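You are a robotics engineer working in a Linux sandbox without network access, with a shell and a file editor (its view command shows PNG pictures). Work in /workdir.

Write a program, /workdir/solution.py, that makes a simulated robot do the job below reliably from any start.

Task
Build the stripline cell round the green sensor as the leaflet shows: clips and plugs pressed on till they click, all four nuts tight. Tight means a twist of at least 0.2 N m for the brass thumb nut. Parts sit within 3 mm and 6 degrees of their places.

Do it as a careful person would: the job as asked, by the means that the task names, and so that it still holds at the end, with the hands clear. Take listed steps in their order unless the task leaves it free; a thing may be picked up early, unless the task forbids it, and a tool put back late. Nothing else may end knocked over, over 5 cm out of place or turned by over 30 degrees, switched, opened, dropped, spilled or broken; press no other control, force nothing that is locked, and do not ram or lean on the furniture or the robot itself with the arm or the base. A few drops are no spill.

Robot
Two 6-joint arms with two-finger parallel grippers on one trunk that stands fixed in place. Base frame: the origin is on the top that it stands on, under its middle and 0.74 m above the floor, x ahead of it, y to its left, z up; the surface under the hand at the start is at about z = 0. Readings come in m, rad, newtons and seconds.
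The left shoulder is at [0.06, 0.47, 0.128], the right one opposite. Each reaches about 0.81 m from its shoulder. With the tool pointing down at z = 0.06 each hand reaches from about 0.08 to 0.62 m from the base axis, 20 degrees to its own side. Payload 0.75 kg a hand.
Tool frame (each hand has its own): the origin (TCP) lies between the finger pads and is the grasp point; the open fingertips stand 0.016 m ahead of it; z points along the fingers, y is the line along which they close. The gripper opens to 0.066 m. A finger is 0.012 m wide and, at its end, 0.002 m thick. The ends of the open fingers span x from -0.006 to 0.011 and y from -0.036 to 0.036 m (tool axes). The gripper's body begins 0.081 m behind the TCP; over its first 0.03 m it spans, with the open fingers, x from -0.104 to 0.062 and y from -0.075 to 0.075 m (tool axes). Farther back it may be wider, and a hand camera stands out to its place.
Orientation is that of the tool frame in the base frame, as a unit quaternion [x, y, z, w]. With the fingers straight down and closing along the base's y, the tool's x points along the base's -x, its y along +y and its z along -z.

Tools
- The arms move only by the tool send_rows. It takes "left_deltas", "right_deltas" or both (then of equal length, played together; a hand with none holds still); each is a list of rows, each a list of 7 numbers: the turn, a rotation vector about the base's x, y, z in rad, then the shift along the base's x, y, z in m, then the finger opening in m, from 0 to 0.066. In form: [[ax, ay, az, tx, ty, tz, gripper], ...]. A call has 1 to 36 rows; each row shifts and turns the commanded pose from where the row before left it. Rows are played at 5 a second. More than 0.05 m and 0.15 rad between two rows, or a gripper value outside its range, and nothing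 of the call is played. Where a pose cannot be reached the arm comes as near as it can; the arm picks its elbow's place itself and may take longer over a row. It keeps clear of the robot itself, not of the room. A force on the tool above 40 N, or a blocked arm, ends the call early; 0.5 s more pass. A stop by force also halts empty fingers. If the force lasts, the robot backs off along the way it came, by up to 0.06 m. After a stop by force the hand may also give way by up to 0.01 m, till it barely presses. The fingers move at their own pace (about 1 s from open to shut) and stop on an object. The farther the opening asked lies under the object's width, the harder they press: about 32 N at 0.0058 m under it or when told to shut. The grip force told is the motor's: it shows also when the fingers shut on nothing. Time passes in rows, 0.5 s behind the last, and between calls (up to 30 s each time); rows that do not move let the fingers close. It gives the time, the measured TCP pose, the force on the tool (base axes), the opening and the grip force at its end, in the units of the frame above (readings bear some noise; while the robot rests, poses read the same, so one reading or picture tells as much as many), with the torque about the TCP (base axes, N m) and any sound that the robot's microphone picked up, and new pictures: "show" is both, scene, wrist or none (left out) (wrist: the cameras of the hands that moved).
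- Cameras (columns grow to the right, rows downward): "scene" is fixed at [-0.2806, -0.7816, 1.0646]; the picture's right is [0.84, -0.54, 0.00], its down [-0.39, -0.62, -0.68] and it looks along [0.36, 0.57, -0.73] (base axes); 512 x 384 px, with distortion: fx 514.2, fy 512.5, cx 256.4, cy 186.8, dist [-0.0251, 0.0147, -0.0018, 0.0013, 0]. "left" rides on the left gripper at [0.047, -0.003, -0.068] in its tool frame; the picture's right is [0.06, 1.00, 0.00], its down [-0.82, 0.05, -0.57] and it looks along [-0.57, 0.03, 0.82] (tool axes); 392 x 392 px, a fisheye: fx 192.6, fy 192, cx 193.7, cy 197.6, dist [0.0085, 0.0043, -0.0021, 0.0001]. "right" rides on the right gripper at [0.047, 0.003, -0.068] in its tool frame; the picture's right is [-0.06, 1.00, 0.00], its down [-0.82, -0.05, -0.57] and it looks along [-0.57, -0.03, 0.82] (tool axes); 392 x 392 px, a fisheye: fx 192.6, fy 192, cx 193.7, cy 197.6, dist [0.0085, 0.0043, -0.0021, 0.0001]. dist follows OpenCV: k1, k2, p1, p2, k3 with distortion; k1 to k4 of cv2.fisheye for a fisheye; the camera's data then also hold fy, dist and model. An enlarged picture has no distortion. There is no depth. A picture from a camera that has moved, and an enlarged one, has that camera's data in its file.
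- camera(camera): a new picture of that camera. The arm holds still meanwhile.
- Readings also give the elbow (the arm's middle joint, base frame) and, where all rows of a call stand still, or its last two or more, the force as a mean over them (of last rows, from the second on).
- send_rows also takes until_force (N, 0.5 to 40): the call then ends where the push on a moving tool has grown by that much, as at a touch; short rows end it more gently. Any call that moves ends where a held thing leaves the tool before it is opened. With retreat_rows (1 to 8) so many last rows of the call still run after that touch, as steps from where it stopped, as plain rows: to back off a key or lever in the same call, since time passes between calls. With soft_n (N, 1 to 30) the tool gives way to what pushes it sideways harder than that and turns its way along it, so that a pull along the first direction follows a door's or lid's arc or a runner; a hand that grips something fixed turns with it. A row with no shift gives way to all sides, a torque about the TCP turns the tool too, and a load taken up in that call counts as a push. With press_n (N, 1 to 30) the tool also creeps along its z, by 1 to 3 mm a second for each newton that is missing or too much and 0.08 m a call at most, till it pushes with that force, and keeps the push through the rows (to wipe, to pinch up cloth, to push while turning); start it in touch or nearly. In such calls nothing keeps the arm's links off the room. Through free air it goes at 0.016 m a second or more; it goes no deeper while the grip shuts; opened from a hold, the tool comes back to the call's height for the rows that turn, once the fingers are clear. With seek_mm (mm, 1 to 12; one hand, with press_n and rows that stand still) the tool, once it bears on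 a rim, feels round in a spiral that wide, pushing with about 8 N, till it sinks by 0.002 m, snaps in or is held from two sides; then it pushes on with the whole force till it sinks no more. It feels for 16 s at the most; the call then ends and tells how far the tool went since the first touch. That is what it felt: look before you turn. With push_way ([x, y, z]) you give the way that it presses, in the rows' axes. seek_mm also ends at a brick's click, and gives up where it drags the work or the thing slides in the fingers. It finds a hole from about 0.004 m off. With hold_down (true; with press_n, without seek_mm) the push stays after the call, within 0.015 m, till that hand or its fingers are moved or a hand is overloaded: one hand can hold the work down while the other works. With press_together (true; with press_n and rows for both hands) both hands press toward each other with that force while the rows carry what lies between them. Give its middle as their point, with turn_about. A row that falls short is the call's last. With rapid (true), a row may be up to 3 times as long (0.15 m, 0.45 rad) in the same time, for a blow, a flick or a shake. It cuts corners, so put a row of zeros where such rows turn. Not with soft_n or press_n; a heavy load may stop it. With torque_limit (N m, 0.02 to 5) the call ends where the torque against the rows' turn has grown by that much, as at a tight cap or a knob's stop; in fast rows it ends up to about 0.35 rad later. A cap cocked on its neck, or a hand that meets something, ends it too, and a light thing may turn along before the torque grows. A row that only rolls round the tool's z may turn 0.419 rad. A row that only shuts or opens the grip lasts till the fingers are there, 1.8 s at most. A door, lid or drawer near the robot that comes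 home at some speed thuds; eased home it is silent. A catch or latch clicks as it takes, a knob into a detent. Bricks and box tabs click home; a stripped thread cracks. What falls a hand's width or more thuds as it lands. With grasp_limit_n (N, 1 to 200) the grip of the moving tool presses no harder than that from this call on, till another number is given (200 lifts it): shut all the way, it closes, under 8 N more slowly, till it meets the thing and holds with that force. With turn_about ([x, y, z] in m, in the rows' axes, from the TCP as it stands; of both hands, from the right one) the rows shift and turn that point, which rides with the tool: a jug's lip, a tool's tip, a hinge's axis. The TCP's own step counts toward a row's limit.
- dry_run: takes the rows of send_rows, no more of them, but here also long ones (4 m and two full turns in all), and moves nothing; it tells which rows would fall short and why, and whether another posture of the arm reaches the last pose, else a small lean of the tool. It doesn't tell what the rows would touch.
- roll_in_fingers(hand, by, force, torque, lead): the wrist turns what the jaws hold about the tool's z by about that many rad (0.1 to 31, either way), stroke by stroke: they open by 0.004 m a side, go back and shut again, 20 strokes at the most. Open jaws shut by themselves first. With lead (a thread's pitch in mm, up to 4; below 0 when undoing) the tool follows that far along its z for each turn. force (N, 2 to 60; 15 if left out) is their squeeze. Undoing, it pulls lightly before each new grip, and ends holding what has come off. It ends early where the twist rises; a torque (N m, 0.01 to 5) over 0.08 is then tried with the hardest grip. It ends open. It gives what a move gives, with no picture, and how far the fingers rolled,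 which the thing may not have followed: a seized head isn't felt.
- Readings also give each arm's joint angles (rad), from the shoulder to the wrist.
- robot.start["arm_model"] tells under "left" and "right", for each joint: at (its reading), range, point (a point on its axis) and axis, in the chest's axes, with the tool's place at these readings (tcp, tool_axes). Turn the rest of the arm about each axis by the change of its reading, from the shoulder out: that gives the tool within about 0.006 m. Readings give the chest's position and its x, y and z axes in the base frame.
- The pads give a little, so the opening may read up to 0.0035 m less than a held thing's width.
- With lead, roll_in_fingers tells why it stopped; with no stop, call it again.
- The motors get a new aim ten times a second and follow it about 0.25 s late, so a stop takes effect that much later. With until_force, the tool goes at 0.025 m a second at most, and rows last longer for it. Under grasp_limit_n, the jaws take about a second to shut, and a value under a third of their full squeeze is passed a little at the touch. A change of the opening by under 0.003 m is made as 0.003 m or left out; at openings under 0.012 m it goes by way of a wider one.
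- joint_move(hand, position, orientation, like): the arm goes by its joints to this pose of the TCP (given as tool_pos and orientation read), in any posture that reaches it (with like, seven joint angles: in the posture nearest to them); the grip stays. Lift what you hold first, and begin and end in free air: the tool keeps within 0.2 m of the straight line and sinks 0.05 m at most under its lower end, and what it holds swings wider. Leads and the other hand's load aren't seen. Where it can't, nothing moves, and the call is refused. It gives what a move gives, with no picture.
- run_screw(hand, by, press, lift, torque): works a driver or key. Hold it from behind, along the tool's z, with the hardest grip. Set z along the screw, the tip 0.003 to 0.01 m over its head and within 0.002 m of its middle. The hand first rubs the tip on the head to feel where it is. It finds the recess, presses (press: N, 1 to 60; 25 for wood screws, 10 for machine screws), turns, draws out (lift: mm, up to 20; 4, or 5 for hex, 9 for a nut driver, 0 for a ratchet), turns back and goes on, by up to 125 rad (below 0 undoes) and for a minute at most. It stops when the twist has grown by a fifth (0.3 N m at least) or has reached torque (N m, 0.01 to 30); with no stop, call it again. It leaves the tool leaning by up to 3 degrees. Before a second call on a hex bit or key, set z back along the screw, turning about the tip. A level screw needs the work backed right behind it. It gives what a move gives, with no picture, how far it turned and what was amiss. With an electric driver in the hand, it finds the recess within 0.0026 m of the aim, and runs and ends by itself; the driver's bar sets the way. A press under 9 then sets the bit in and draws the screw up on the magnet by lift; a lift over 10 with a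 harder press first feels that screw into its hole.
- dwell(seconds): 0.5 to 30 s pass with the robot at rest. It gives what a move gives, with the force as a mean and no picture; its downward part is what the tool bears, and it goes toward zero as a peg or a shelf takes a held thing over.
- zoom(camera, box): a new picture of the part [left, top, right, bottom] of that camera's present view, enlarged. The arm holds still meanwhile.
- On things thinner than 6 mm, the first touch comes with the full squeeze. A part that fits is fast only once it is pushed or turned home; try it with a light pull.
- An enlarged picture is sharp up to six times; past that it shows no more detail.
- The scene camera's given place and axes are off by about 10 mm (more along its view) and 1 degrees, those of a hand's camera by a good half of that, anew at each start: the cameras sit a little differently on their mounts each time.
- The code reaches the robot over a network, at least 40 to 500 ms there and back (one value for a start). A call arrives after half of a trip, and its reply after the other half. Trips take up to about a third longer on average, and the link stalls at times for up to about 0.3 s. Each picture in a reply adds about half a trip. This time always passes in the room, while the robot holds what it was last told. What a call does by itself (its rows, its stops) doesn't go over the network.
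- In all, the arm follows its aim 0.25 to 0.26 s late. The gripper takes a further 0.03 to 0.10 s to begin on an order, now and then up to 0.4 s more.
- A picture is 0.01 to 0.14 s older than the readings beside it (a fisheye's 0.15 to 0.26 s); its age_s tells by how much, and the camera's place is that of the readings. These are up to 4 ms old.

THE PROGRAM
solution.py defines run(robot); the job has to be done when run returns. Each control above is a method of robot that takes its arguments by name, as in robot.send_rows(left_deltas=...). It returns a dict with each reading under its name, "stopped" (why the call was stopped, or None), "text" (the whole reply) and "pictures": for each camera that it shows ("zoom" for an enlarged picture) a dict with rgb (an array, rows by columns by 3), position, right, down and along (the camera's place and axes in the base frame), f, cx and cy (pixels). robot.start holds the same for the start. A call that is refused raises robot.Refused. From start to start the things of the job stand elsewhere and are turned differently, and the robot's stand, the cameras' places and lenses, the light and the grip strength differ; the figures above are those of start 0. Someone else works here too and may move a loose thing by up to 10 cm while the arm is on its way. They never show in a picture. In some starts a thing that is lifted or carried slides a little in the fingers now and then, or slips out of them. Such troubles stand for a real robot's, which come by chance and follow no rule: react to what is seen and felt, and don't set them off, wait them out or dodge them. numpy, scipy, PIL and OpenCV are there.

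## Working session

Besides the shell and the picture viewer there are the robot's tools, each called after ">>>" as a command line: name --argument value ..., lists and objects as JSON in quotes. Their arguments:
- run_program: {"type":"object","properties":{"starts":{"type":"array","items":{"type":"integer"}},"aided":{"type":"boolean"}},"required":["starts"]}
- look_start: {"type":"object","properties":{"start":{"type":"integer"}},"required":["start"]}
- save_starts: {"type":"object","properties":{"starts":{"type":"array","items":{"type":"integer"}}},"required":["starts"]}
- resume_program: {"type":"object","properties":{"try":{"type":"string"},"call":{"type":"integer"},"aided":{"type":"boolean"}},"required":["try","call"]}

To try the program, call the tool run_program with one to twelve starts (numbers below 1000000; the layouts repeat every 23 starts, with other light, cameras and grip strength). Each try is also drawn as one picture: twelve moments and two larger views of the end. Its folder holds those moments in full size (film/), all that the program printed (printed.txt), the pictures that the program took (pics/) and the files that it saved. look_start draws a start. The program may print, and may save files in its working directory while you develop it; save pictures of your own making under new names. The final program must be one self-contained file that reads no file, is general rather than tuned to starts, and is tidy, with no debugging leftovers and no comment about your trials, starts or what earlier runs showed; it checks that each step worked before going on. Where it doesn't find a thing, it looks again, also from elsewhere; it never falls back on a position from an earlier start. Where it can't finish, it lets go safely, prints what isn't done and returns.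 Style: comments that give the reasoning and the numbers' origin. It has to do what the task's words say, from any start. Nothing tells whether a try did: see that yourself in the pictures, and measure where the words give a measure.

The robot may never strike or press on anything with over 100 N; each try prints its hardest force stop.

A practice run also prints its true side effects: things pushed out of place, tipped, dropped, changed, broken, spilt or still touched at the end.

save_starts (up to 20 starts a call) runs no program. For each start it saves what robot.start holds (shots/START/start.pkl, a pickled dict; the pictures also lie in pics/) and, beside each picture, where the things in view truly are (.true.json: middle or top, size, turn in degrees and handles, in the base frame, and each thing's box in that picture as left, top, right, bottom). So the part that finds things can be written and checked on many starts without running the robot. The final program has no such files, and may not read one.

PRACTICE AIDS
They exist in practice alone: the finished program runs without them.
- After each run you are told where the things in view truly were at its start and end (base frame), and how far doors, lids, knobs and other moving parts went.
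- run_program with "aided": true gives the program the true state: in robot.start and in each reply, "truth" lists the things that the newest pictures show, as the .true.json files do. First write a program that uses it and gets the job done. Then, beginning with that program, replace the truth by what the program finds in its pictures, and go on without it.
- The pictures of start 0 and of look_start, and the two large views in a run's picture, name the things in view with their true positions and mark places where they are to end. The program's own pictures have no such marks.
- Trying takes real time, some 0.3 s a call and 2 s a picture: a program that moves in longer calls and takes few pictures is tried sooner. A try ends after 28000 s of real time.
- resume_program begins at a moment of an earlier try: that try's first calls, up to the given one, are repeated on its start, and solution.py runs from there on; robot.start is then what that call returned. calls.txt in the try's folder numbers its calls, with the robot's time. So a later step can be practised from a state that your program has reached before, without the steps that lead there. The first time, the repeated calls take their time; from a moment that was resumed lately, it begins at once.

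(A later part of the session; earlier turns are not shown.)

```bash
cd /workdir && cat src/38_view.py src/40_fit.py src/50_kin.py src/60_arm.py
```

```text
class View(Picture):
    """A picture from a hand's camera, with the place of that camera and of the fingers."""

    def __init__(self, data, arm):
        super().__init__(data)
        self.q, self.tool, self.mount, self.table_hue = arm.q, arm.pose, arm.mount, arm.table_hue
        self.fingers = fingers(round(2 * arm.width / MM) / 2)

    @property
    def camera(self):
        return self.tool @ self.mount

    @property
    def eye(self):
        return self.camera[:3, 3]

    @property
    def hand(self):
        return Body(self.fingers, self.tool)

    def odds(self):
        """How likely each pixel is to show each material."""
        off = np.stack([np.square((self.hue - self.table_hue - mean) / spread).sum(-1)
                        for mean, spread in zip(HUES, HUE_SPREADS)], -1)
        fit = (1 + off / 8) ** -5                        # long tails, for highlights and shadows
        return fit / fit.sum(-1, keepdims=True)

    def project(self, points):
        return self.pixel(apply(inverse(self.camera), points))

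    def sight(self, uv):
        return self.ray(uv) @ self.camera[:3, :3].T

    def on_level(self, uv, z):
        rays = self.sight(uv)
        return self.eye + rays * ((z - self.eye[2]) / np.minimum(rays[..., 2:], -1e-3))

    def scale(self, point):
        """Pixels for each metre at this point."""
        return self.f[0] / max(norm(point - self.eye), 0.05)

    def covered(self, bodies, grow=0):
        """The pixels that these bodies or the fingers take up, or that lie outside the lens's circle."""
        coarse = self.grid[::2, ::2] + 0.5
        mask = (cast(bodies + [self.hand], self.eye, self.sight(coarse))[2] >= 0) | ~self.shows(coarse, 0)
        mask = cv2.resize(mask.astype(np.uint8), self.size.tolist(), interpolation=cv2.INTER_NEAREST)
        return cv2.dilate(mask, np.ones((2 * grow + 1,) * 2)) > 0

    def at(self, layer, uv):
        """The layer's values at the nearest pixels."""
        u, v = np.moveaxis(np.clip(np.rint(uv), 0, self.size - 1).astype(int), -1, 0)
        return layer[v, u]

    def clear_of(self, bodies, points):
        """Which of the points are in the picture, with neither these bodies nor the fingers before them."""
        ahead = points - self.eye
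        unhidden = cast(bodies + [self.hand], self.eye, unit(ahead))[0] > norm(ahead, axis=-1) - 0.3 * MM
        return unhidden & self.shows(self.project(points))


# ---------------------------------------------------------------------------------------------
# Fitting models to the edges in pictures

class Outline:
    """Where the targets' visible edges should lie in a view, and the materials to both sides of each."""

    def __init__(self, view, targets, others=None, pitch=4.0):
        eye = view.eye
        rows = [body.edges(eye, pitch / view.scale(body.middle)) for body in targets]
        p, t, out, sharp = (np.concatenate(column) for column in zip(*rows))
        uv = view.project(p)
        tangent = view.project(p + 1e-4 * t) - uv
        keep = norm(tangent, axis=1) * norm(p - eye, axis=1) > 0.15e-4 * view.f[0]      # not seen end on
        tangent = unit(tangent)
        normal = np.c_[-tangent[:, 1], tangent[:, 0]]
        # One ray tells whether the edge is hidden, and one to each side what it should look like.
        sight = sharp + 2e-4 * out - eye
        rays = np.stack([unit(sight)] + [view.sight(view.project(sharp) + s * normal) for s in (-1.5, 1.5)])
        depth, material, _ = cast(targets, eye, rays)
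        keep &= depth[0] > norm(sight, axis=1) - 3e-4
        self.whole = int(keep.sum())
        if others is not None:
            far, behind, _ = cast(others + [view.hand], eye, rays)
            keep &= view.shows(uv) & (far > norm(sight, axis=1) - 3e-4).all(0)
            material = np.where(far < depth, behind, material)
        self.p, self.uv, self.tangent, self.normal = p[keep], uv[keep], tangent[keep], normal[keep]
        self.materials = material[1:, keep].T
        self.count = int(keep.sum())


class Trace(Outline):
    """An outline with the picture's contrast across each of its edges."""
    STEP = 0.5                                           # px between the samples of a profile

    def __init__(self, view, targets, others, reach, pitch=4.0):
        super().__init__(view, targets, others, pitch)
        self.offsets = np.arange(-reach, reach + 1e-6, self.STEP)
        # How many pixels an edge moves across itself for each metre that its point moves.
        self.slope = np.stack([np.sum((view.project(self.p + 1e-5 * d) - self.uv) * self.normal, 1)
                               for d in (X, Y, Z)], 1) / 1e-5
        self.contrast = self._contrast(view) if self.count else np.zeros((0, len(self.offsets)))

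    def _contrast(self, view):
        across = np.r_[self.offsets[0] - self.STEP, self.offsets, self.offsets[-1] + self.STEP]
        grid = self.uv[:, None] + across[:, None] * self.normal[:, None]
        profile = np.mean([view.sample(view.soft, grid + s * self.tangent[:, None]) for s in (-1.2, 0, 1.2)], 0)
        change = (profile[:, 2:] - profile[:, :-2]) / (2 * self.STEP)

        def stress_hue(v):                               # shading changes brightness, but hardly the hue
            return v - 0.5 * v.mean(-1, keepdims=True)

        change = stress_hue(change)
        expected = stress_hue(TONES[self.materials[:, 1]] - TONES[self.materials[:, 0]])
        along = np.einsum("ijk,ik->ij", change, unit(expected))
        telling = norm(expected, axis=1) > 2.5
        size = np.where(telling[:, None], np.maximum(along, 0), 0.7 * norm(change, axis=-1))
        return size * view.shows(grid[:, 1:-1], 1)

    def match(self, guess, spread):
        """Where each edge most likely lies (px from its model), given a guess, and how far to trust it."""
        c = self.contrast
        padded = np.pad(c, ((0, 0), (1, 1)), mode="edge")
        left, right = padded[:, :-2], padded[:, 2:]
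        peak = (c > left) & (c >= right)
        place = self.offsets + self.STEP * np.clip(0.5 * (left - right) / np.minimum(left - 2 * c + right, -1e-9), -1, 1)
        strength = peak * c ** 2 / (c ** 2 + 0.25 ** 2) * c / (c.max(1, keepdims=True) + 1e-9)
        odds = strength * np.exp(-0.5 * ((place - guess[:, None]) / spread) ** 2)
        total = odds.sum(1)
        return (odds * place).sum(1) / (total + 1e-12), total / (total + 0.15)

    def jacobian(self, origin):
        """Edge shift for a (shift, turn about origin) of the model."""
        return np.c_[self.slope, np.cross(self.p - origin, self.slope)]


def solve_edges(traces, jacobians, prior, offset, spreads):
    """Most likely step of the unknowns, their information matrix and each edge's trust.

    `prior` is the information on the unknowns and `offset` how far they already are from its mean.
    The match window narrows from round to round, so that wrong edges drop out.
    """
    step = np.zeros(len(offset))
    for spread in spreads:
        info, pull, trusts = prior.copy(), -prior @ offset, []
        for trace, J in zip(traces, jacobians):
            place, trust = trace.match(J @ step, spread)
            weight = trust / max(1.0, spread) ** 2
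            info = info + J.T @ (J * weight[:, None])
            pull = pull + J.T @ (weight * place)
            trusts.append(trust)
        step = np.linalg.solve(info, pull)
    return step, info, np.concatenate(trusts)


def narrowing(reach):
    """Match windows (px) for round after round, from `reach` down to under a pixel."""
    rounds = []
    while reach > 1.2:
        rounds.append(reach * np.array([1, 0.8, 0.65, 0.55, 0.5]))
        reach /= 2
    return rounds + [np.array([1.2, 1, 0.8, 0.8])]


def fit_body(views, body, others, prior, reach, mean=None):
    """The body where its edges fit the views, the information on its middle's pose, and the edges' mean trust.

    `prior` is the information on the pose `mean` beforehand, and `reach` (m) how far off an edge may be.
    """
    to_middle = frame(p=body.own_middle)
    mean = (body.pose if mean is None else mean) @ to_middle
    scales = np.array([view.scale(body.middle) for view in views])
    for spreads in narrowing(reach * scales.max()):
        traces = [Trace(view, [body], others, 2 * spreads[0] * scale / scales.max() + 1, max(4, spreads[0]))
                  for view, scale in zip(views, scales)]
        step, info, trust = solve_edges(traces, [trace.jacobian(body.middle) for trace in traces], prior,
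                                        gap(body.pose @ to_middle, mean), spreads)
        body = body.moved(nudged(body.pose @ to_middle, step) @ inverse(to_middle))
    return body, info, trust.sum() / (len(trust) + 5)


def colour_match(view, body, others):
    """How well the picture has the body's colours where it should show, and what share of it does show."""
    corners = view.project(body.corners)
    uv = np.stack(np.meshgrid(*np.linspace(corners.min(0), corners.max(0), 24).T), -1).reshape(-1, 2)
    rays = view.sight(uv)
    depth, material, which = cast([body], view.eye, rays)
    shown = (depth < cast(others + [view.hand], view.eye, rays)[0]) & view.shows(uv)
    if not shown.any():
        return 0.0, 0.0
    return view.at(view.odds, uv[shown])[np.arange(shown.sum()), material[shown]].mean(), shown.sum() / (which == 0).sum()


def boundary(view, inner, outer, materials, same=False):
    """How well pairs of pixels show the given materials inside and something else outside.

    Another shade of the same material counts by half, unless that is the `same` that should lie behind.
    """
    def odds(uv):
        return np.take_along_axis(view.at(view.odds, uv), np.broadcast_to(materials, uv.shape[:-1])[..., None], -1)[..., 0]
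    contrast = np.square(view.at(view.soft, inner) - view.at(view.soft, outer)).sum(-1)
    return odds(inner) * np.maximum(1 - odds(outer), (1 if same else 0.5) * contrast / (contrast + 1))


def slide(view, body, shifts, margin, unknown, ground):
    """How well the body's outline fits when moved by each of the shifts, judged `margin` px to both sides of it."""
    outline = Outline(view, [body], pitch=max(2 * margin, 3))
    rim = (outline.materials == TABLE).sum(1) == 1
    inward = outline.normal[rim] * np.where(outline.materials[rim, 0] == TABLE, margin, -margin)[:, None]
    inner, outer = (outline.uv[rim] + s * inward + shifts[:, None] for s in SIGNS)
    blind = view.at(unknown, inner) | view.at(unknown, outer) | ~view.shows(inner, 0)
    return np.where(blind, 0.3, boundary(view, inner, outer, outline.materials[rim].max(1), ground == GREY)).mean(1)


# ---------------------------------------------------------------------------------------------
# Kinematics

JOINTS = [0, 1, 3, 4, 5, 6]                              # the third of the seven readings is no joint


class Chain:
    """The arm as its motors know it: waist, shoulder, elbow, and a wrist whose three axes meet."""

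    def __init__(self, model, chest):
        shoulder, elbow, wrist = np.array(model["point"])[[1, 3, 5]]
        self.shoulder = shoulder + chest
        self.lengths = norm(elbow - shoulder), norm(wrist - elbow), norm(model["tcp"] - wrist)
        self.limits = np.array(model["range"])[JOINTS]
        sense = model["axis"][0][2]                      # the left arm is the right one's mirror image
        self.senses = np.array([sense, 1, 1, sense, 1, sense])
        outward = about(Z, sense * model["at"][0]) @ X
        self.bend = np.arctan2((elbow - shoulder) @ outward, (elbow - shoulder)[2]) - model["at"][1]

    def links(self, q):
        """Elbow, wrist and tool pose."""
        a = np.moveaxis(q * self.senses, -1, 0)
        waist = about(Z, a[0])
        elbow = self.shoulder + self.lengths[0] * (waist @ about(Y, a[1] + self.bend))[..., 2]
        forearm = waist @ about(Y, a[1] + a[2])
        wrist = elbow + self.lengths[1] * forearm[..., 2]
        R = forearm @ about(Z, a[3]) @ about(Y, a[4]) @ about(Z, a[5])
        return elbow, wrist, frame(R, wrist + self.lengths[2] * R[..., 2])

    def pose(self, q):
        return self.links(q)[2]

    def solve(self, T):
        """Joint angles with the elbow up and the wrist bent down. Out of reach, the elbow is straight."""
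        upper, fore, hand = self.lengths
        d = T[..., :3, 3] - hand * T[..., :3, 2] - self.shoulder
        waist, out, far = np.arctan2(d[..., 1], d[..., 0]), np.hypot(d[..., 0], d[..., 1]), norm(d, axis=-1)
        first = np.arctan2(out, d[..., 2]) - np.arccos(np.clip((upper**2 + far**2 - fore**2) / (2 * upper * far), -1, 1))
        second = np.arctan2(out - upper * np.sin(first), d[..., 2] - upper * np.cos(first))
        W = np.swapaxes(about(Z, waist) @ about(Y, second), -1, -2) @ T[..., :3, :3]
        return self.senses * np.stack([waist, first - self.bend, second - first + self.bend,
                                       np.arctan2(W[..., 1, 2], W[..., 0, 2]), np.arccos(np.clip(W[..., 2, 2], -1, 1)),
                                       np.arctan2(W[..., 2, 1], -W[..., 2, 0])], -1)

    def room(self, q):
        """How far the joints are from their ends, a stretched elbow or a straight wrist (rad; below 0: beyond)."""
        ends = np.minimum(q - self.limits[:, 0], self.limits[:, 1] - q).min(-1) - 0.03
        return np.min([ends, q[..., 2] - self.bend - 0.3, q[..., 4] - 0.3, 2.0 - np.abs(q[..., 3])], 0)

    def refine(self, q, spread, read):
        """Joint angles that are known to within `spread`, refined by a tool pose that was read to 0.1 mm."""
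        misses = gap(self.pose(q + 1e-5 * np.eye(7, 6, -1)), read) / np.repeat([0.08 * MM, 0.0008], 3)
        J = (misses[1:] - misses[0]).T / 1e-5
        return q - np.linalg.solve(J.T @ J + np.eye(6) / spread**2, J.T @ misses[0])


class Bent:
    """The arm as it truly is: the chain with its errors, which are learnt from views of the base plate."""
    # Standard deviations: joint zeros; the base's shift and tilt; joint scales; sag of the shoulder,
    # elbow and wrist for each metre of lever; the hand's shift and turn on the wrist.
    SIGMAS = np.r_[0.03, 0.02, 0.02, 0.07, 0.05, 0.03, [3 * MM] * 3, 0.01, 0.01, 0.001,
                   [0.005] * 5, 0.01, 0.01, 0.02, 0.7 * MM, 0.7 * MM, 1.5 * MM, 0.003, 0.003, 0.001]
    MIDDLE = np.array([1.0, 0.4, 1.2, 0.0, 1.5])        # a posture over the bench

    def __init__(self, chain, errors=np.zeros(len(SIGMAS))):
        self.chain, self.errors = chain, errors
        self.base = nudged(frame(p=chain.shoulder), errors[6:12]) @ frame(p=-chain.shoulder)
        self.hand = nudged(frame(), errors[20:26])

    def _slip(self, q):
        e = self.errors
        slip = np.zeros_like(q) + e[:6]
        slip[..., :5] += e[12:17] * (q[..., :5] - self.MIDDLE)
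        pitches = np.stack([q[..., 1] + self.chain.bend, q[..., 1] + q[..., 2], q[..., 1] + q[..., 2] + q[..., 4]], -1)
        levers = np.cumsum((np.sin(pitches) * self.chain.lengths)[..., ::-1], -1)[..., ::-1]
        slip[..., [1, 2, 4]] += e[17:20] * levers
        return slip

    def pose(self, q):
        return self.base @ self.chain.pose(q + self._slip(q)) @ self.hand

    def solve(self, T):
        true = self.chain.solve(inverse(self.base) @ T @ inverse(self.hand))
        return true - self._slip(true - self._slip(true))


# ---------------------------------------------------------------------------------------------
# Moving an arm and looking with it

OPEN = 0.066
CHEST = np.array([0, 0, 0.128])


def pointing(yaw, lean=np.zeros(3)):
    """Tool axes with the fingers down, turned about the vertical, then by the rotation vector `lean`."""
    return turn(lean) @ about(Z, yaw) @ about(Y, np.pi)


class Arm:
    # Friction lets each joint rest this far to either side of its command (measured by small reversals).
    PLAY = np.array([4, 12, 7, 2, 1.5, 4]) * 0.001

    def __init__(self, robot, side):
        self.robot, self.side = robot, side
        self.sign = 1 if side == "left" else -1
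        self.chain = Chain(robot.start["arm_model"][side], CHEST)
        self.bent = Bent(self.chain)
        self.trim = frame()                              # what the last look found the model to be off by, here
        self.lag = np.zeros(6)                           # command minus joint angle
        self.grip = OPEN
        self.held = None                                 # the part in the fingers, with its pose in the tool frame
        self.note(robot.start)
        first = Picture(robot.start["pictures"][side])
        self.told_mount = inverse(self.chain.pose(self.q)) @ told_pose(robot.start["pictures"][side])
        self.mount = fit_mount(first, self.told_mount, self.width)
        hue = first.hue[first.shows(first.grid)]         # most of what is both blue and lit is the bench top
        self.table_hue = np.median(hue[(hue[:, 1] - hue[:, 0] > 0.25) & (hue[:, 2] > 3.9)], 0)

    def note(self, reply):
        def read(name):
            return reply[f"{self.side}_{name}"]
        tool = frame(Rotation.from_quat(read("orientation")).as_matrix(), read("tool_pos"))
        self.q = self.chain.refine(np.array(read("joint angles"))[JOINTS], 0.0005, tool)      # read to 1 mrad
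        self.width, self.force = read("gripper_width"), np.array(read("wrist_force"))
        return reply

    @property
    def pose(self):
        return self.trim @ self.bent.pose(self.q)

    def solve(self, T):
        return self.bent.solve(inverse(self.trim) @ T)

    def room(self, q):
        """How far a posture is from what the arm can't or mustn't do (rad; below 0: beyond)."""
        room = self.chain.room(q)
        if self.side == "left":
            # A shelf stands just beside this arm's foot. When the upper arm, 0.3 m long and 0.04 m thick,
            # leans back, it has to stay over that foot.
            outward = (0.02 - 0.3 * np.sin(q[..., 1])) * np.sin(q[..., 0])
            room = np.minimum(room, (0.065 - outward) / 0.1)
        return room

    def link_points(self, q):
        """Points along the middle of the forearm and the wrist."""
        elbow, wrist, tool = self.chain.links(q)
        palm = tool[..., :3, 3] - 0.14 * tool[..., :3, 2]
        return np.stack([elbow + s * (wrist - elbow) for s in np.linspace(0, 1, 9)] + [(wrist + palm) / 2, palm], -2)

    def send(self, rows, **options):
        rows = [[*map(float, np.r_[row[3:], row[:3]]), float(self.grip)] for row in rows]
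        return self.note(self.robot.send_rows(**{f"{self.side}_deltas": rows}, **options))

    def follow(self, path, rest=1, touching=False, **options):
        """Pass through these joint angles, a row for each, and take up the play of each joint that turns back.

        In free air, a joint that ends farther than its play from the command only shows an error of the model.
        When `touching` something, that distance is pressure, and the next move has to give it back.
        """
        lag, ahead, commands = np.clip(self.lag, -self.PLAY, self.PLAY), self.q, [self.q + self.lag]
        for q in path:
            moves = np.abs(q - ahead) > 0.0006           # about the readings' own error
            lag = np.where(moves, self.PLAY * np.sign(q - ahead), lag)
            ahead = np.where(moves, q, ahead)
            commands.append(q + lag)
        poses = self.chain.pose(np.array(commands))
        rows = list(gap(poses[1:], poses[:-1])) + [np.zeros(6)] * rest
        for i in range(0, len(rows), 36):
            reply = self.send(rows[i:i + 36], **options)
            if reply["stopped"]:                         # the robot then takes its measured pose for the command
                self.lag = np.zeros(6)
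                return reply
        self.lag = commands[-1] - self.q
        if not touching:
            self.lag = np.clip(self.lag, -self.PLAY, self.PLAY)
        return reply

    def line(self, T, step=0.02, **options):
        """Go straight to T, by `step` a row."""
        start = self.pose
        way = gap(T, start)
        n = int(np.ceil(max(norm(way[:3]) / step, norm(way[3:]) / 0.1, 1)))
        return self.follow(self.solve(nudged(start, np.outer(np.arange(1, n + 1) / n, way))), **options)

    def reach(self, T, aside, upright, step=0.02):
        """Go to T, and correct till the tool is this near to it. Any move scatters by about 0.8 mm each way."""
        for _ in range(4):
            reply = self.line(T, step)
            miss = gap(T, self.pose)
            if reply["stopped"] or (norm(miss[:2]) < aside and abs(miss[2]) < upright):
                break
        return reply

    def set_grip(self, opening):
        self.grip = opening
        return self.send([np.zeros(6)])

    def joint_path(self, corners):
        """Joint angles along straight stretches between the corners, in rows of 35 mm and 0.11 rad at most."""
        path = []
        for a, b in zip(corners, corners[1:]):
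            fine = np.linspace(a, b, 9)
            poses = self.chain.pose(fine)
            steps = gap(poses[1:], poses[:-1])
            n = 8 * max(norm(steps[:, :3], axis=1).max() / 0.035, norm(steps[:, 3:], axis=1).max() / 0.11)
            path += list(np.linspace(a, b, int(n) + 2)[1:])

    def view(self, data):
        """The joints creep a little after a move; the camera's place tells where they have got to."""
        q = self.chain.refine(self.q, 0.01, told_pose(data) @ inverse(self.told_mount))
        self.q, self.lag = q, self.lag + self.q - q
        return View(data, self)

    def look(self):
        return self.view(self.robot.camera(camera=self.side)["pictures"][self.side])

    def zoom(self, view, points):
        """An enlarged picture of the region round these points."""
        uv = view.project(points)
        middle = (uv.min(0) + uv.max(0)) / 2
        half = np.clip(0.5 * np.ptp(uv, axis=0).max() + 4, 33, 120)   # more than six times shows nothing new
        middle = np.clip(middle, half, view.size - half)
        region = [int(round(v)) for v in np.r_[middle - half, middle + half]]
        return self.view(self.robot.zoom(camera=self.side, box=region)["pictures"]["zoom"])

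    def gaze(self, target, distance, R):
        """The tool pose with axes R that has the target well in view, above the fingers in the picture."""
        eye = target - distance * (R @ unit([-0.15, 0, 1]))
        return frame(R, eye - R @ self.mount[:3, 3])
```

```bash
cd /workdir && cat src/65_calib.py src/70_find.py src/75_bench.py
```

```text
# ---------------------------------------------------------------------------------------------
# Calibration: the camera against the fingers, and the arm against the base plate

# Edges of a finger that always stand against the bench (mm, tool axes, y from the pad): its tip, the back
# of its pad and its outer front. Each has the number of samples and the side on which the finger lies.
FINGER_EDGES = [((4.9, 0, 16), (0.5, 0, 16), 5, 1), ((-3.2, 0.5, 10.7), (-25.5, 6.7, -50), 20, 1),
                ((8.8, 2.3, 14.5), (16.6, 19.8, -25), 16, -1)]


def fit_mount(picture, told, width):
    """The camera's true pose in the tool frame, from where the open fingers lie in its picture."""
    points, along, sides = [], [], []
    for s in (1, -1):
        for a, b, n, side in FINGER_EDGES:
            points += list((np.linspace(a, b, n) * MM + Y * width / 2) * [1, s, 1])
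            along += [unit(np.subtract(b, a)) * [1, s, 1]] * n
            sides += [s * side] * n
    points, along, sides = np.array(points), np.array(along), np.array(sides)
    grey = picture.soft.mean(2)

    def outline(step):
        into = inverse(nudged(told, step))
        uv = picture.pixel(apply(into, points))
        tangent = unit(picture.pixel(apply(into, points + 1e-4 * along)) - uv)
        return uv, tangent[:, ::-1] * [-1, 1] * sides[:, None]

    def profiles(step, offsets):
        uv, normal = outline(step)
        return picture.sample(grey, uv[:, None] + offsets[:, None] * normal[:, None])

    # The mount may be 11 mm off, many pixels, so it is first sought on a grid.
    grid = np.mgrid[-12:12.1:1.5, -9:9.1:1.5, -15:15.1:3].reshape(3, -1).T * MM
    step = max((np.r_[shift, 0, 0, 0] for shift in grid),
               key=lambda s: np.clip(np.diff(profiles(s, np.array([-2.5, 2.5]))), -2, 2).sum())
    prior = certainty([5 * MM] * 3, [0.005] * 3)
    for reach in (8, 6, 4, 3, 2, 2):
        offsets = np.arange(-reach - 2, reach + 2.1, 0.5)
        levels = profiles(step, offsets)
        rise = np.gradient(levels, axis=1)
        best = 4 + (rise[:, 4:-4] * (levels[:, :-8] < 9)).argmax(1)   # 9: the root of a black finger's level
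        before, peak, after = (rise[np.arange(len(best)), best + k] for k in (-1, 0, 1))
        found = offsets[best] + 0.25 * np.clip((before - after) / np.minimum(before - 2 * peak + after, -1e-9), -2, 2)
        uv, normal = outline(step)
        _, J = derivative(lambda s: np.sum(outline(s)[0] * normal, 1), step)
        weight = ((peak > 0.15) & picture.shows(uv, 5)) / (1 + (found / (0.2 * reach)) ** 2) / 0.5
        step = step + np.linalg.solve(prior + J.T @ (J * weight[:, None]), J.T @ (weight * found) - prior @ step)
    return nudged(told, step)


def fit_camera(views, targets, others, sigmas, reach):
    """Move views taken from one place to where the targets' edges fit; gives the information on it and their trust."""
    prior, guess = certainty([sigmas[0]] * 3, [sigmas[1]] * 3), views[0].camera
    finest = max(view.f[0] for view in views)
    for spreads in narrowing(reach):
        traces = [Trace(view, targets, others, 2 * spreads[0] * view.f[0] / finest + 1) for view in views]
        step, info, trust = solve_edges(traces, [-trace.jacobian(views[0].eye) for trace in traces], prior,
                                        gap(views[0].camera, guess), spreads)
        for view in views:
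            view.tool = nudged(view.camera, step) @ inverse(view.mount)
    return info - prior, trust.sum() / (len(trust) + 10)


def rings(view, colour):
    """Pixels of what may be the ring round a jack: spots of its colour with grey plate on all sides."""
    seen = ~view.covered([])
    count, labels, stats, _ = cv2.connectedComponentsWithStats(np.uint8(seen & (view.odds[..., MATERIALS.index(colour)] > 0.5)))
    spots = []
    for i in np.flatnonzero((stats[:, cv2.CC_STAT_AREA] > 20) & (stats[:, cv2.CC_STAT_AREA] < 3000)):
        blob = np.uint8(labels == i)
        around = seen & (cv2.dilate(blob, np.ones((9, 9))) > cv2.dilate(blob, np.ones((5, 5))))
        if around.any() and view.odds[around, GREY].mean() > 0.5:
            spots.append(stats[i, :2] + (stats[i, 2:4] - 1) / 2)
    return spots


def sight_plate(view, plate):
    """The camera's pose as seen from the plate, with its information; None unless the plate fits well."""
    tools = [view.tool]
    for pair in itertools.product(rings(view, "red"), rings(view, "blue")):
        # The rings' known distance gives the camera's height, and their places its shift and turn.
        red, blue = view.on_level(np.array(pair), PLATE_TOP)
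        scale = 2 * JACK_Y * MM / norm(blue - red)
        if 0.8 < scale < 1.25:
            seen = frame(about(Z, np.arctan2(red[0] - blue[0], blue[1] - red[1])),
                         view.eye + scale * ((red + blue) / 2 - view.eye))
            tools.append(plate.pose @ inverse(seen) @ view.tool)
    best, best_trust = None, 0.55
    for tool in tools[::-1]:
        trial = copy.copy(view)
        trial.tool = tool
        info, trust = fit_camera([trial], [plate], [], (0.02, 0.1), 8)
        if trust > best_trust:
            best, best_trust = (trial.camera, info), trust
        if trust > 0.68:
            break
    return best


class Calibration:
    """All sightings of the plate so far, and the arms' errors and the plate's pose that explain them best."""
    SCATTER = np.diag(np.r_[[0.3 * MM] * 3, [0.0015] * 3] ** 2)      # what the arm model leaves unexplained

    def __init__(self, arms, plate):
        self.arms, self.plate, self.sightings = arms, plate, {arm: [] for arm in arms}

    def add(self, arm, q, camera, info):
        spread = np.linalg.inv(info + certainty([0.05] * 3, [0.3] * 3)) + self.SCATTER
        self.sightings[arm].append((q, inverse(self.plate.pose) @ camera, np.linalg.cholesky(np.linalg.inv(spread)).T))

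    def solve(self, free_plate=False):
        n = len(Bent.SIGMAS)
        x = np.concatenate([self.plate.at[:2], [yaw_of(self.plate.pose)]] + [arm.bent.errors for arm in self.arms])
        prior = certainty([1.0 if free_plate else 1e-7] * 3, *[Bent.SIGMAS] * len(self.arms))
        mean = np.r_[x[:3], np.zeros(len(x) - 3)]
        for _ in range(4 if free_plate else 1):
            info, pull = prior.copy(), prior @ (mean - x)
            for k, arm in enumerate(self.arms):
                if not self.sightings[arm]:
                    continue
                q, seen, whiten = map(np.array, zip(*self.sightings[arm]))

                def misses(v):
                    miss = gap(Bent(arm.chain, v[3:]).pose(q) @ arm.mount, flat(v[0], v[1], PLATE_TOP, v[2]) @ seen)
                    return (whiten @ miss[..., None])[..., 0]
                own = np.r_[0:3, 3 + k * n:3 + (k + 1) * n]
                miss, J = derivative(misses, x[own])
                # A view that is far off the others (over 4 sigma in all) counts for less.
                weight = 1 / np.maximum(1, norm(miss, axis=1) / 4) if not free_plate or _ > 1 else np.ones(len(miss))
                info[np.ix_(own, own)] += np.einsum("v,vij,vik->jk", weight, J, J)
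                pull[own] -= np.einsum("v,vij,vi->j", weight, J, miss)
                arm.misses = norm(miss, axis=1)
            x = x + np.linalg.solve(info, pull)
        self.plate.pose = flat(x[0], x[1], PLATE_TOP, x[2])
        for k, arm in enumerate(self.arms):
            arm.bent = Bent(arm.chain, x[3 + k * n:3 + (k + 1) * n])


# ---------------------------------------------------------------------------------------------
# Finding the parts

class Part(Body):
    def __init__(self, kind, pose):
        super().__init__(kind.solids, pose)
        self.kind, self.trust = kind, 0.0

    @property
    def bottom(self):
        return self.corners[:, 2].min()

    @property
    def rest(self):
        """The nearest of the ways in which it can lie."""
        return min(self.kind.rests, key=lambda R: abs(R[2, 2] - self.pose[2, 2]))

    def levelled(self):
        """The same, turned about its middle to lie just as it would on a level top."""
        R = swing(self.pose[:3, :3] @ self.rest[2], Z) @ self.pose[:3, :3]
        if self.kind.round and self.rest is LYING:
            R = about(Z, np.arctan2(self.pose[1, 2], self.pose[0, 2])) @ LYING
        elif self.kind.round:
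            R = self.rest
        return self.moved(frame(R, self.middle - R @ self.own_middle))

    def set_on(self, point):
        """The same, with its middle over this point and its bottom at that height."""
        return self.moved(shifted(self.pose, np.r_[point[:2] - self.middle[:2], point[2] - self.bottom]))


def postures(kind):
    """The part in each way that it can lie, turned in steps of 15 degrees where that changes its look."""
    for rest in kind.rests:
        period = 15 if kind.round and rest is not LYING else 360 if INVERTED is kind.rests[-1] else 180
        for yaw in range(0, period, 15):
            yield Part(kind, frame(about(Z, yaw * DEG) @ rest))


def guesses(view, kind, where, unknown, supports):
    """Places in the mask `where` at which the picture has this kind's outline and colours: (score, part), best first."""
    window = max(3, int(0.5 * kind.width * view.f[0] / view.eye[2]))
    seeds = view.grid[where & (cv2.blur(view.odds[..., kind.colour] * ~unknown, (window, window)) > 0.4)]
    size = 12 * int(view.f[0] / 96)                      # within a tile of 7 degrees, a part looks much the same
    tiles, found = seeds // size, []
    for tile in np.unique(tiles, axis=0):
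        pixels = seeds[(tiles == tile).all(1)]
        centre = pixels.mean(0)
        ray = view.sight(centre)
        (depth,), (ground,), _ = cast(supports, view.eye, ray[None])
        level = view.eye[2] + depth * ray[2] if np.isfinite(depth) else 12 * MM if kind.large else 4 * MM
        for part in postures(kind):
            height = level + part.middle[2] - part.bottom
            part = part.set_on(np.r_[view.on_level(centre, height)[:2], level])
            margin = max(1.5, 0.18 * np.ptp(part.own_corners[:, 0]) * view.scale(part.middle))
            tried = pixels[(pixels % max(1, int(margin / 2)) == 0).all(1)]
            if len(tried):
                scores = slide(view, part, tried - centre, margin, unknown, ground)
                spot = view.on_level(tried[scores.argmax()], height)
                found.append((scores.max(), part.set_on(np.r_[spot[:2], level])))
    return sorted(found, key=lambda guess: -guess[0])


def settle(views, part, others, reach):
    """The resting part where it fits the views best; its `trust` tells how well edges and colours agree."""
    tilt = 1.5 * DEG if part.kind.round else 4 * DEG     # the large parts may lie half on something
    prior = certainty([max(reach, 3 * MM)] * 2, 4 * MM, tilt, tilt, 15 * DEG)
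    part, _, trust = fit_body(views, part, others, prior, reach, part.levelled().pose)
    colour, part.shown = colour_match(views[-1], part, others)
    part.trust = trust * colour
    return part


def identify(view, guess, others, supports):
    """From an enlarged view: the part that the guess points to, in the way of lying that fits best."""
    kind = guess.kind
    near = norm(view.grid - view.project(guess.middle), axis=-1) < 0.6 * guess.radius * view.scale(guess.middle)
    found = guesses(view, kind, near, view.covered([body for body in others if body not in supports]), supports)
    fits = []
    for score, part in found:
        fresh = all(part.pose[:3, 2] @ other.pose[:3, 2] < 0.8 for other in fits)
        if fresh and score > max(0.35, 0.75 * found[0][0]) and len(fits) < 5:
            fits.append(settle([view], part, others, 0.12 * np.ptp(part.own_corners[:, 0])))
    return max(fits, key=lambda part: part.trust + 0.02 * (part.rest is UPRIGHT), default=None)


def find_leaflet(views, plate):
    """The middle of the leaflet's lower edge, somewhere behind the plate; None unless its blank border shows."""
    along, across = np.linspace(0.03, 0.27, 9), np.linspace(-0.17, 0.17, 11)
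    inner = np.array([(0.004, y, 0) for y in across] + [(x, s * 0.206, 0) for x in along for s in SIGNS])
    outer = np.array([(-0.008, y, 0) for y in across] + [(x, s * 0.218, 0) for x in along for s in SIGNS])
    masks = [view.covered([plate]) for view in views]

    def scores(places):
        poses = np.array([flat(x, y, 0, yaw) @ LEAFLET_LEAN for x, y, yaw in places])
        total = 0
        for view, mask in zip(views, masks):
            a, b = view.project(apply(poses, inner)), view.project(apply(poses, outer))
            bright = view.at(view.hue, a)[..., 2] - view.table_hue[2] > 0.15
            total += (boundary(view, a, b, GREY) * bright * ~view.at(mask, a) * ~view.at(mask, b)).sum(1)
        return total
    place = np.r_[plate.at[:2] + [0.3, 0], yaw_of(plate.pose)]
    for xs, ys, yaws in ((0.12, 0, 10), (0, 0.12, 0), (0.012, 0.012, 4)):
        steps = [np.arange(-reach, reach + 1e-9, step) for reach, step in ((xs, 0.004), (ys, 0.004), (yaws * DEG, 2 * DEG))]
        places = place + np.array(list(itertools.product(*steps)))
        fits = scores(places)
        place = places[fits.argmax()]
    return flat(place[0], place[1], 0, place[2]) if fits.max() > len(inner) else None


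# ---------------------------------------------------------------------------------------------
# What stands where

class Relief:
    """The height of everything over the bench, on a grid. Whatever clears it can also come straight down there."""
    CELL, CORNER, SHAPE = 2 * MM, np.array([-0.25, -0.65]), (560, 650)

    def __init__(self, heights, bodies):
        self.heights, self.widened = heights.astype(np.float32), {}
        eye = 1000 * Z                                   # so far up that its rays are as good as parallel
        for body in bodies:
            (i0, j0), (i1, j1) = (self.cells(bound(body.corners, 0)) for bound in (np.min, np.max))
            rays = unit(self.points(np.mgrid[i0:i1 + 1, j0:j1 + 1].transpose(1, 2, 0)) - eye)
            patch = self.heights[i0:i1 + 1, j0:j1 + 1]
            np.maximum(patch, eye[2] + cast([body], eye, rays)[0] * rays[..., 2], out=patch)

    @classmethod
    def cells(cls, points):
        return np.clip(np.rint((points[..., :2] - cls.CORNER) / cls.CELL), 0, np.subtract(cls.SHAPE, 1)).astype(int)

    @classmethod
    def points(cls, cells):
        return np.concatenate([cls.CORNER + cls.CELL * cells, np.zeros_like(cells[..., :1])], -1)

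    def top(self, points, margin=0.0):
        """The greatest height within `margin` of each point."""
        n = int(round(margin / self.CELL))
        if n not in self.widened:
            self.widened[n] = cv2.dilate(self.heights, cv2.getStructuringElement(cv2.MORPH_ELLIPSE, (2 * n + 1,) * 2))
        i, j = np.moveaxis(self.cells(points), -1, 0)
        return self.widened[n][i, j]

    def clears(self, points, aside, above):
        return (points[..., 2] > self.top(points, aside) + above).all(-1)


class Bench:
    """The plate, the parts that are known, and the trays and rests that they lie on and between."""
    # Trays and rests are of wood and 12 mm high at most; nothing else that is no part is as high as 28 mm.
    WOOD_HEIGHT, OTHER_HEIGHT = 12 * MM, 28 * MM

    def __init__(self, plate):
        self.plate, self.easel, self.pegs = plate, [], []
        self.loose, self.built = [], []
        self.floor = np.full(np.array(Relief.SHAPE) // 2, np.inf)
        self.cached = None

    def set_easel(self, foot):
        self.easel, self.cached = [Body(EASEL, foot), Body(WALL, foot)], None

    def bodies(self, but=()):
        every = [self.plate] + STAND + self.easel + self.pegs + self.built + self.loose
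        return [body for body in every if body not in but]

    def supports(self):
        """The tops that a part could have fallen on."""
        return [self.plate] + [part for part in self.built + self.loose if part.kind.large]

    def missing(self, kind):
        return len(kind.seats) - sum(part.kind is kind for part in self.loose + self.built)

    def replace(self, old, new):
        self.loose = [part for part in self.loose if part is not old] + ([new] if new else [])

    def map_floor(self, view):
        """Where any view shows the bench top, nothing stands on it; where it shows wood, nothing high does."""
        points = Relief.points(2 * np.indices(self.floor.shape).transpose(1, 2, 0) + 0.5)
        near = norm(points - view.eye, axis=-1) < min(0.45, 1.8 * view.eye[2])
        uv = view.project(points[near])
        odds = view.at(view.odds, uv)
        height = np.where(odds[:, TABLE] > 0.5, 0, np.where(odds[:, WOOD] > 0.3, self.WOOD_HEIGHT, self.OTHER_HEIGHT))
        hidden = view.at(view.covered(self.bodies(), 2), uv) | ~view.shows(uv)
        self.floor[near] = np.minimum(self.floor[near], np.where(hidden, np.inf, height))
        self.cached = None

    def relief(self, but=()):
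        if self.cached is None:
            # Thin lines are only shadows and blur. What was never seen is taken to be like the nearest that was.
            unseen = np.isinf(self.floor)
            floor = np.where(unseen, 0, self.floor)
            floor = np.maximum(ndimage.grey_opening(floor, 4), ndimage.grey_opening(np.minimum(floor, self.WOOD_HEIGHT), 2))
            floor = floor[tuple(ndimage.distance_transform_edt(unseen, return_distances=False, return_indices=True))]
            self.cached = Relief(np.kron(floor, np.ones((2, 2))), [self.plate] + STAND + self.easel).heights
        return Relief(self.cached, [body for body in self.pegs + self.built + self.loose if body not in but])

    def search(self, view, zoom, kinds, least=0.5):
        """Look for those of these kinds that are missing. `zoom` gives an enlarged view round some points."""
        spots = view.on_level(view.grid, 0.02)
        near = (norm(spots - view.eye, axis=-1) < min(0.45, 1.8 * view.eye[2])) & (spots[..., 0] > -0.16)
        near &= np.abs(spots[..., 1]) < 0.55
        # Large parts first: their edges look like small ones, as a pillar's top looks like an insulator.
        for kind in sorted(kinds, key=lambda kind: -np.ptp(kind.solids[0].corners)):
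            if not self.missing(kind):
                continue
            unknown, tried = view.covered(self.bodies(), 1), []
            for score, guess in guesses(view, kind, near & ~unknown, unknown, []):
                if score < least or not self.missing(kind) or len(tried) >= 10:
                    break
                if any(norm(guess.middle[:2] - spot[:2]) < 0.6 * guess.radius for spot in tried) or self.taken(guess):
                    continue
                tried.append(guess.middle)
                part = settle([view], guess, self.bodies(), 0.15 * np.ptp(guess.own_corners[:, 0]))
                if not kind.large and part.trust > 0.4 * least:
                    part = identify(zoom(view, part.middle + 1.6 * part.radius * AROUND), part, self.bodies(), [])
                if part and part.trust > 0.5 and part.shown > (0.4 if kind.large else 0.7) and not self.taken(part):
                    self.loose.append(part)

    def taken(self, part):
        """Whether a known part already stands there."""
        return any(norm(part.middle - other.middle) < 0.4 * (part.kind.width + other.kind.width)
                   for other in self.loose + self.built)
```

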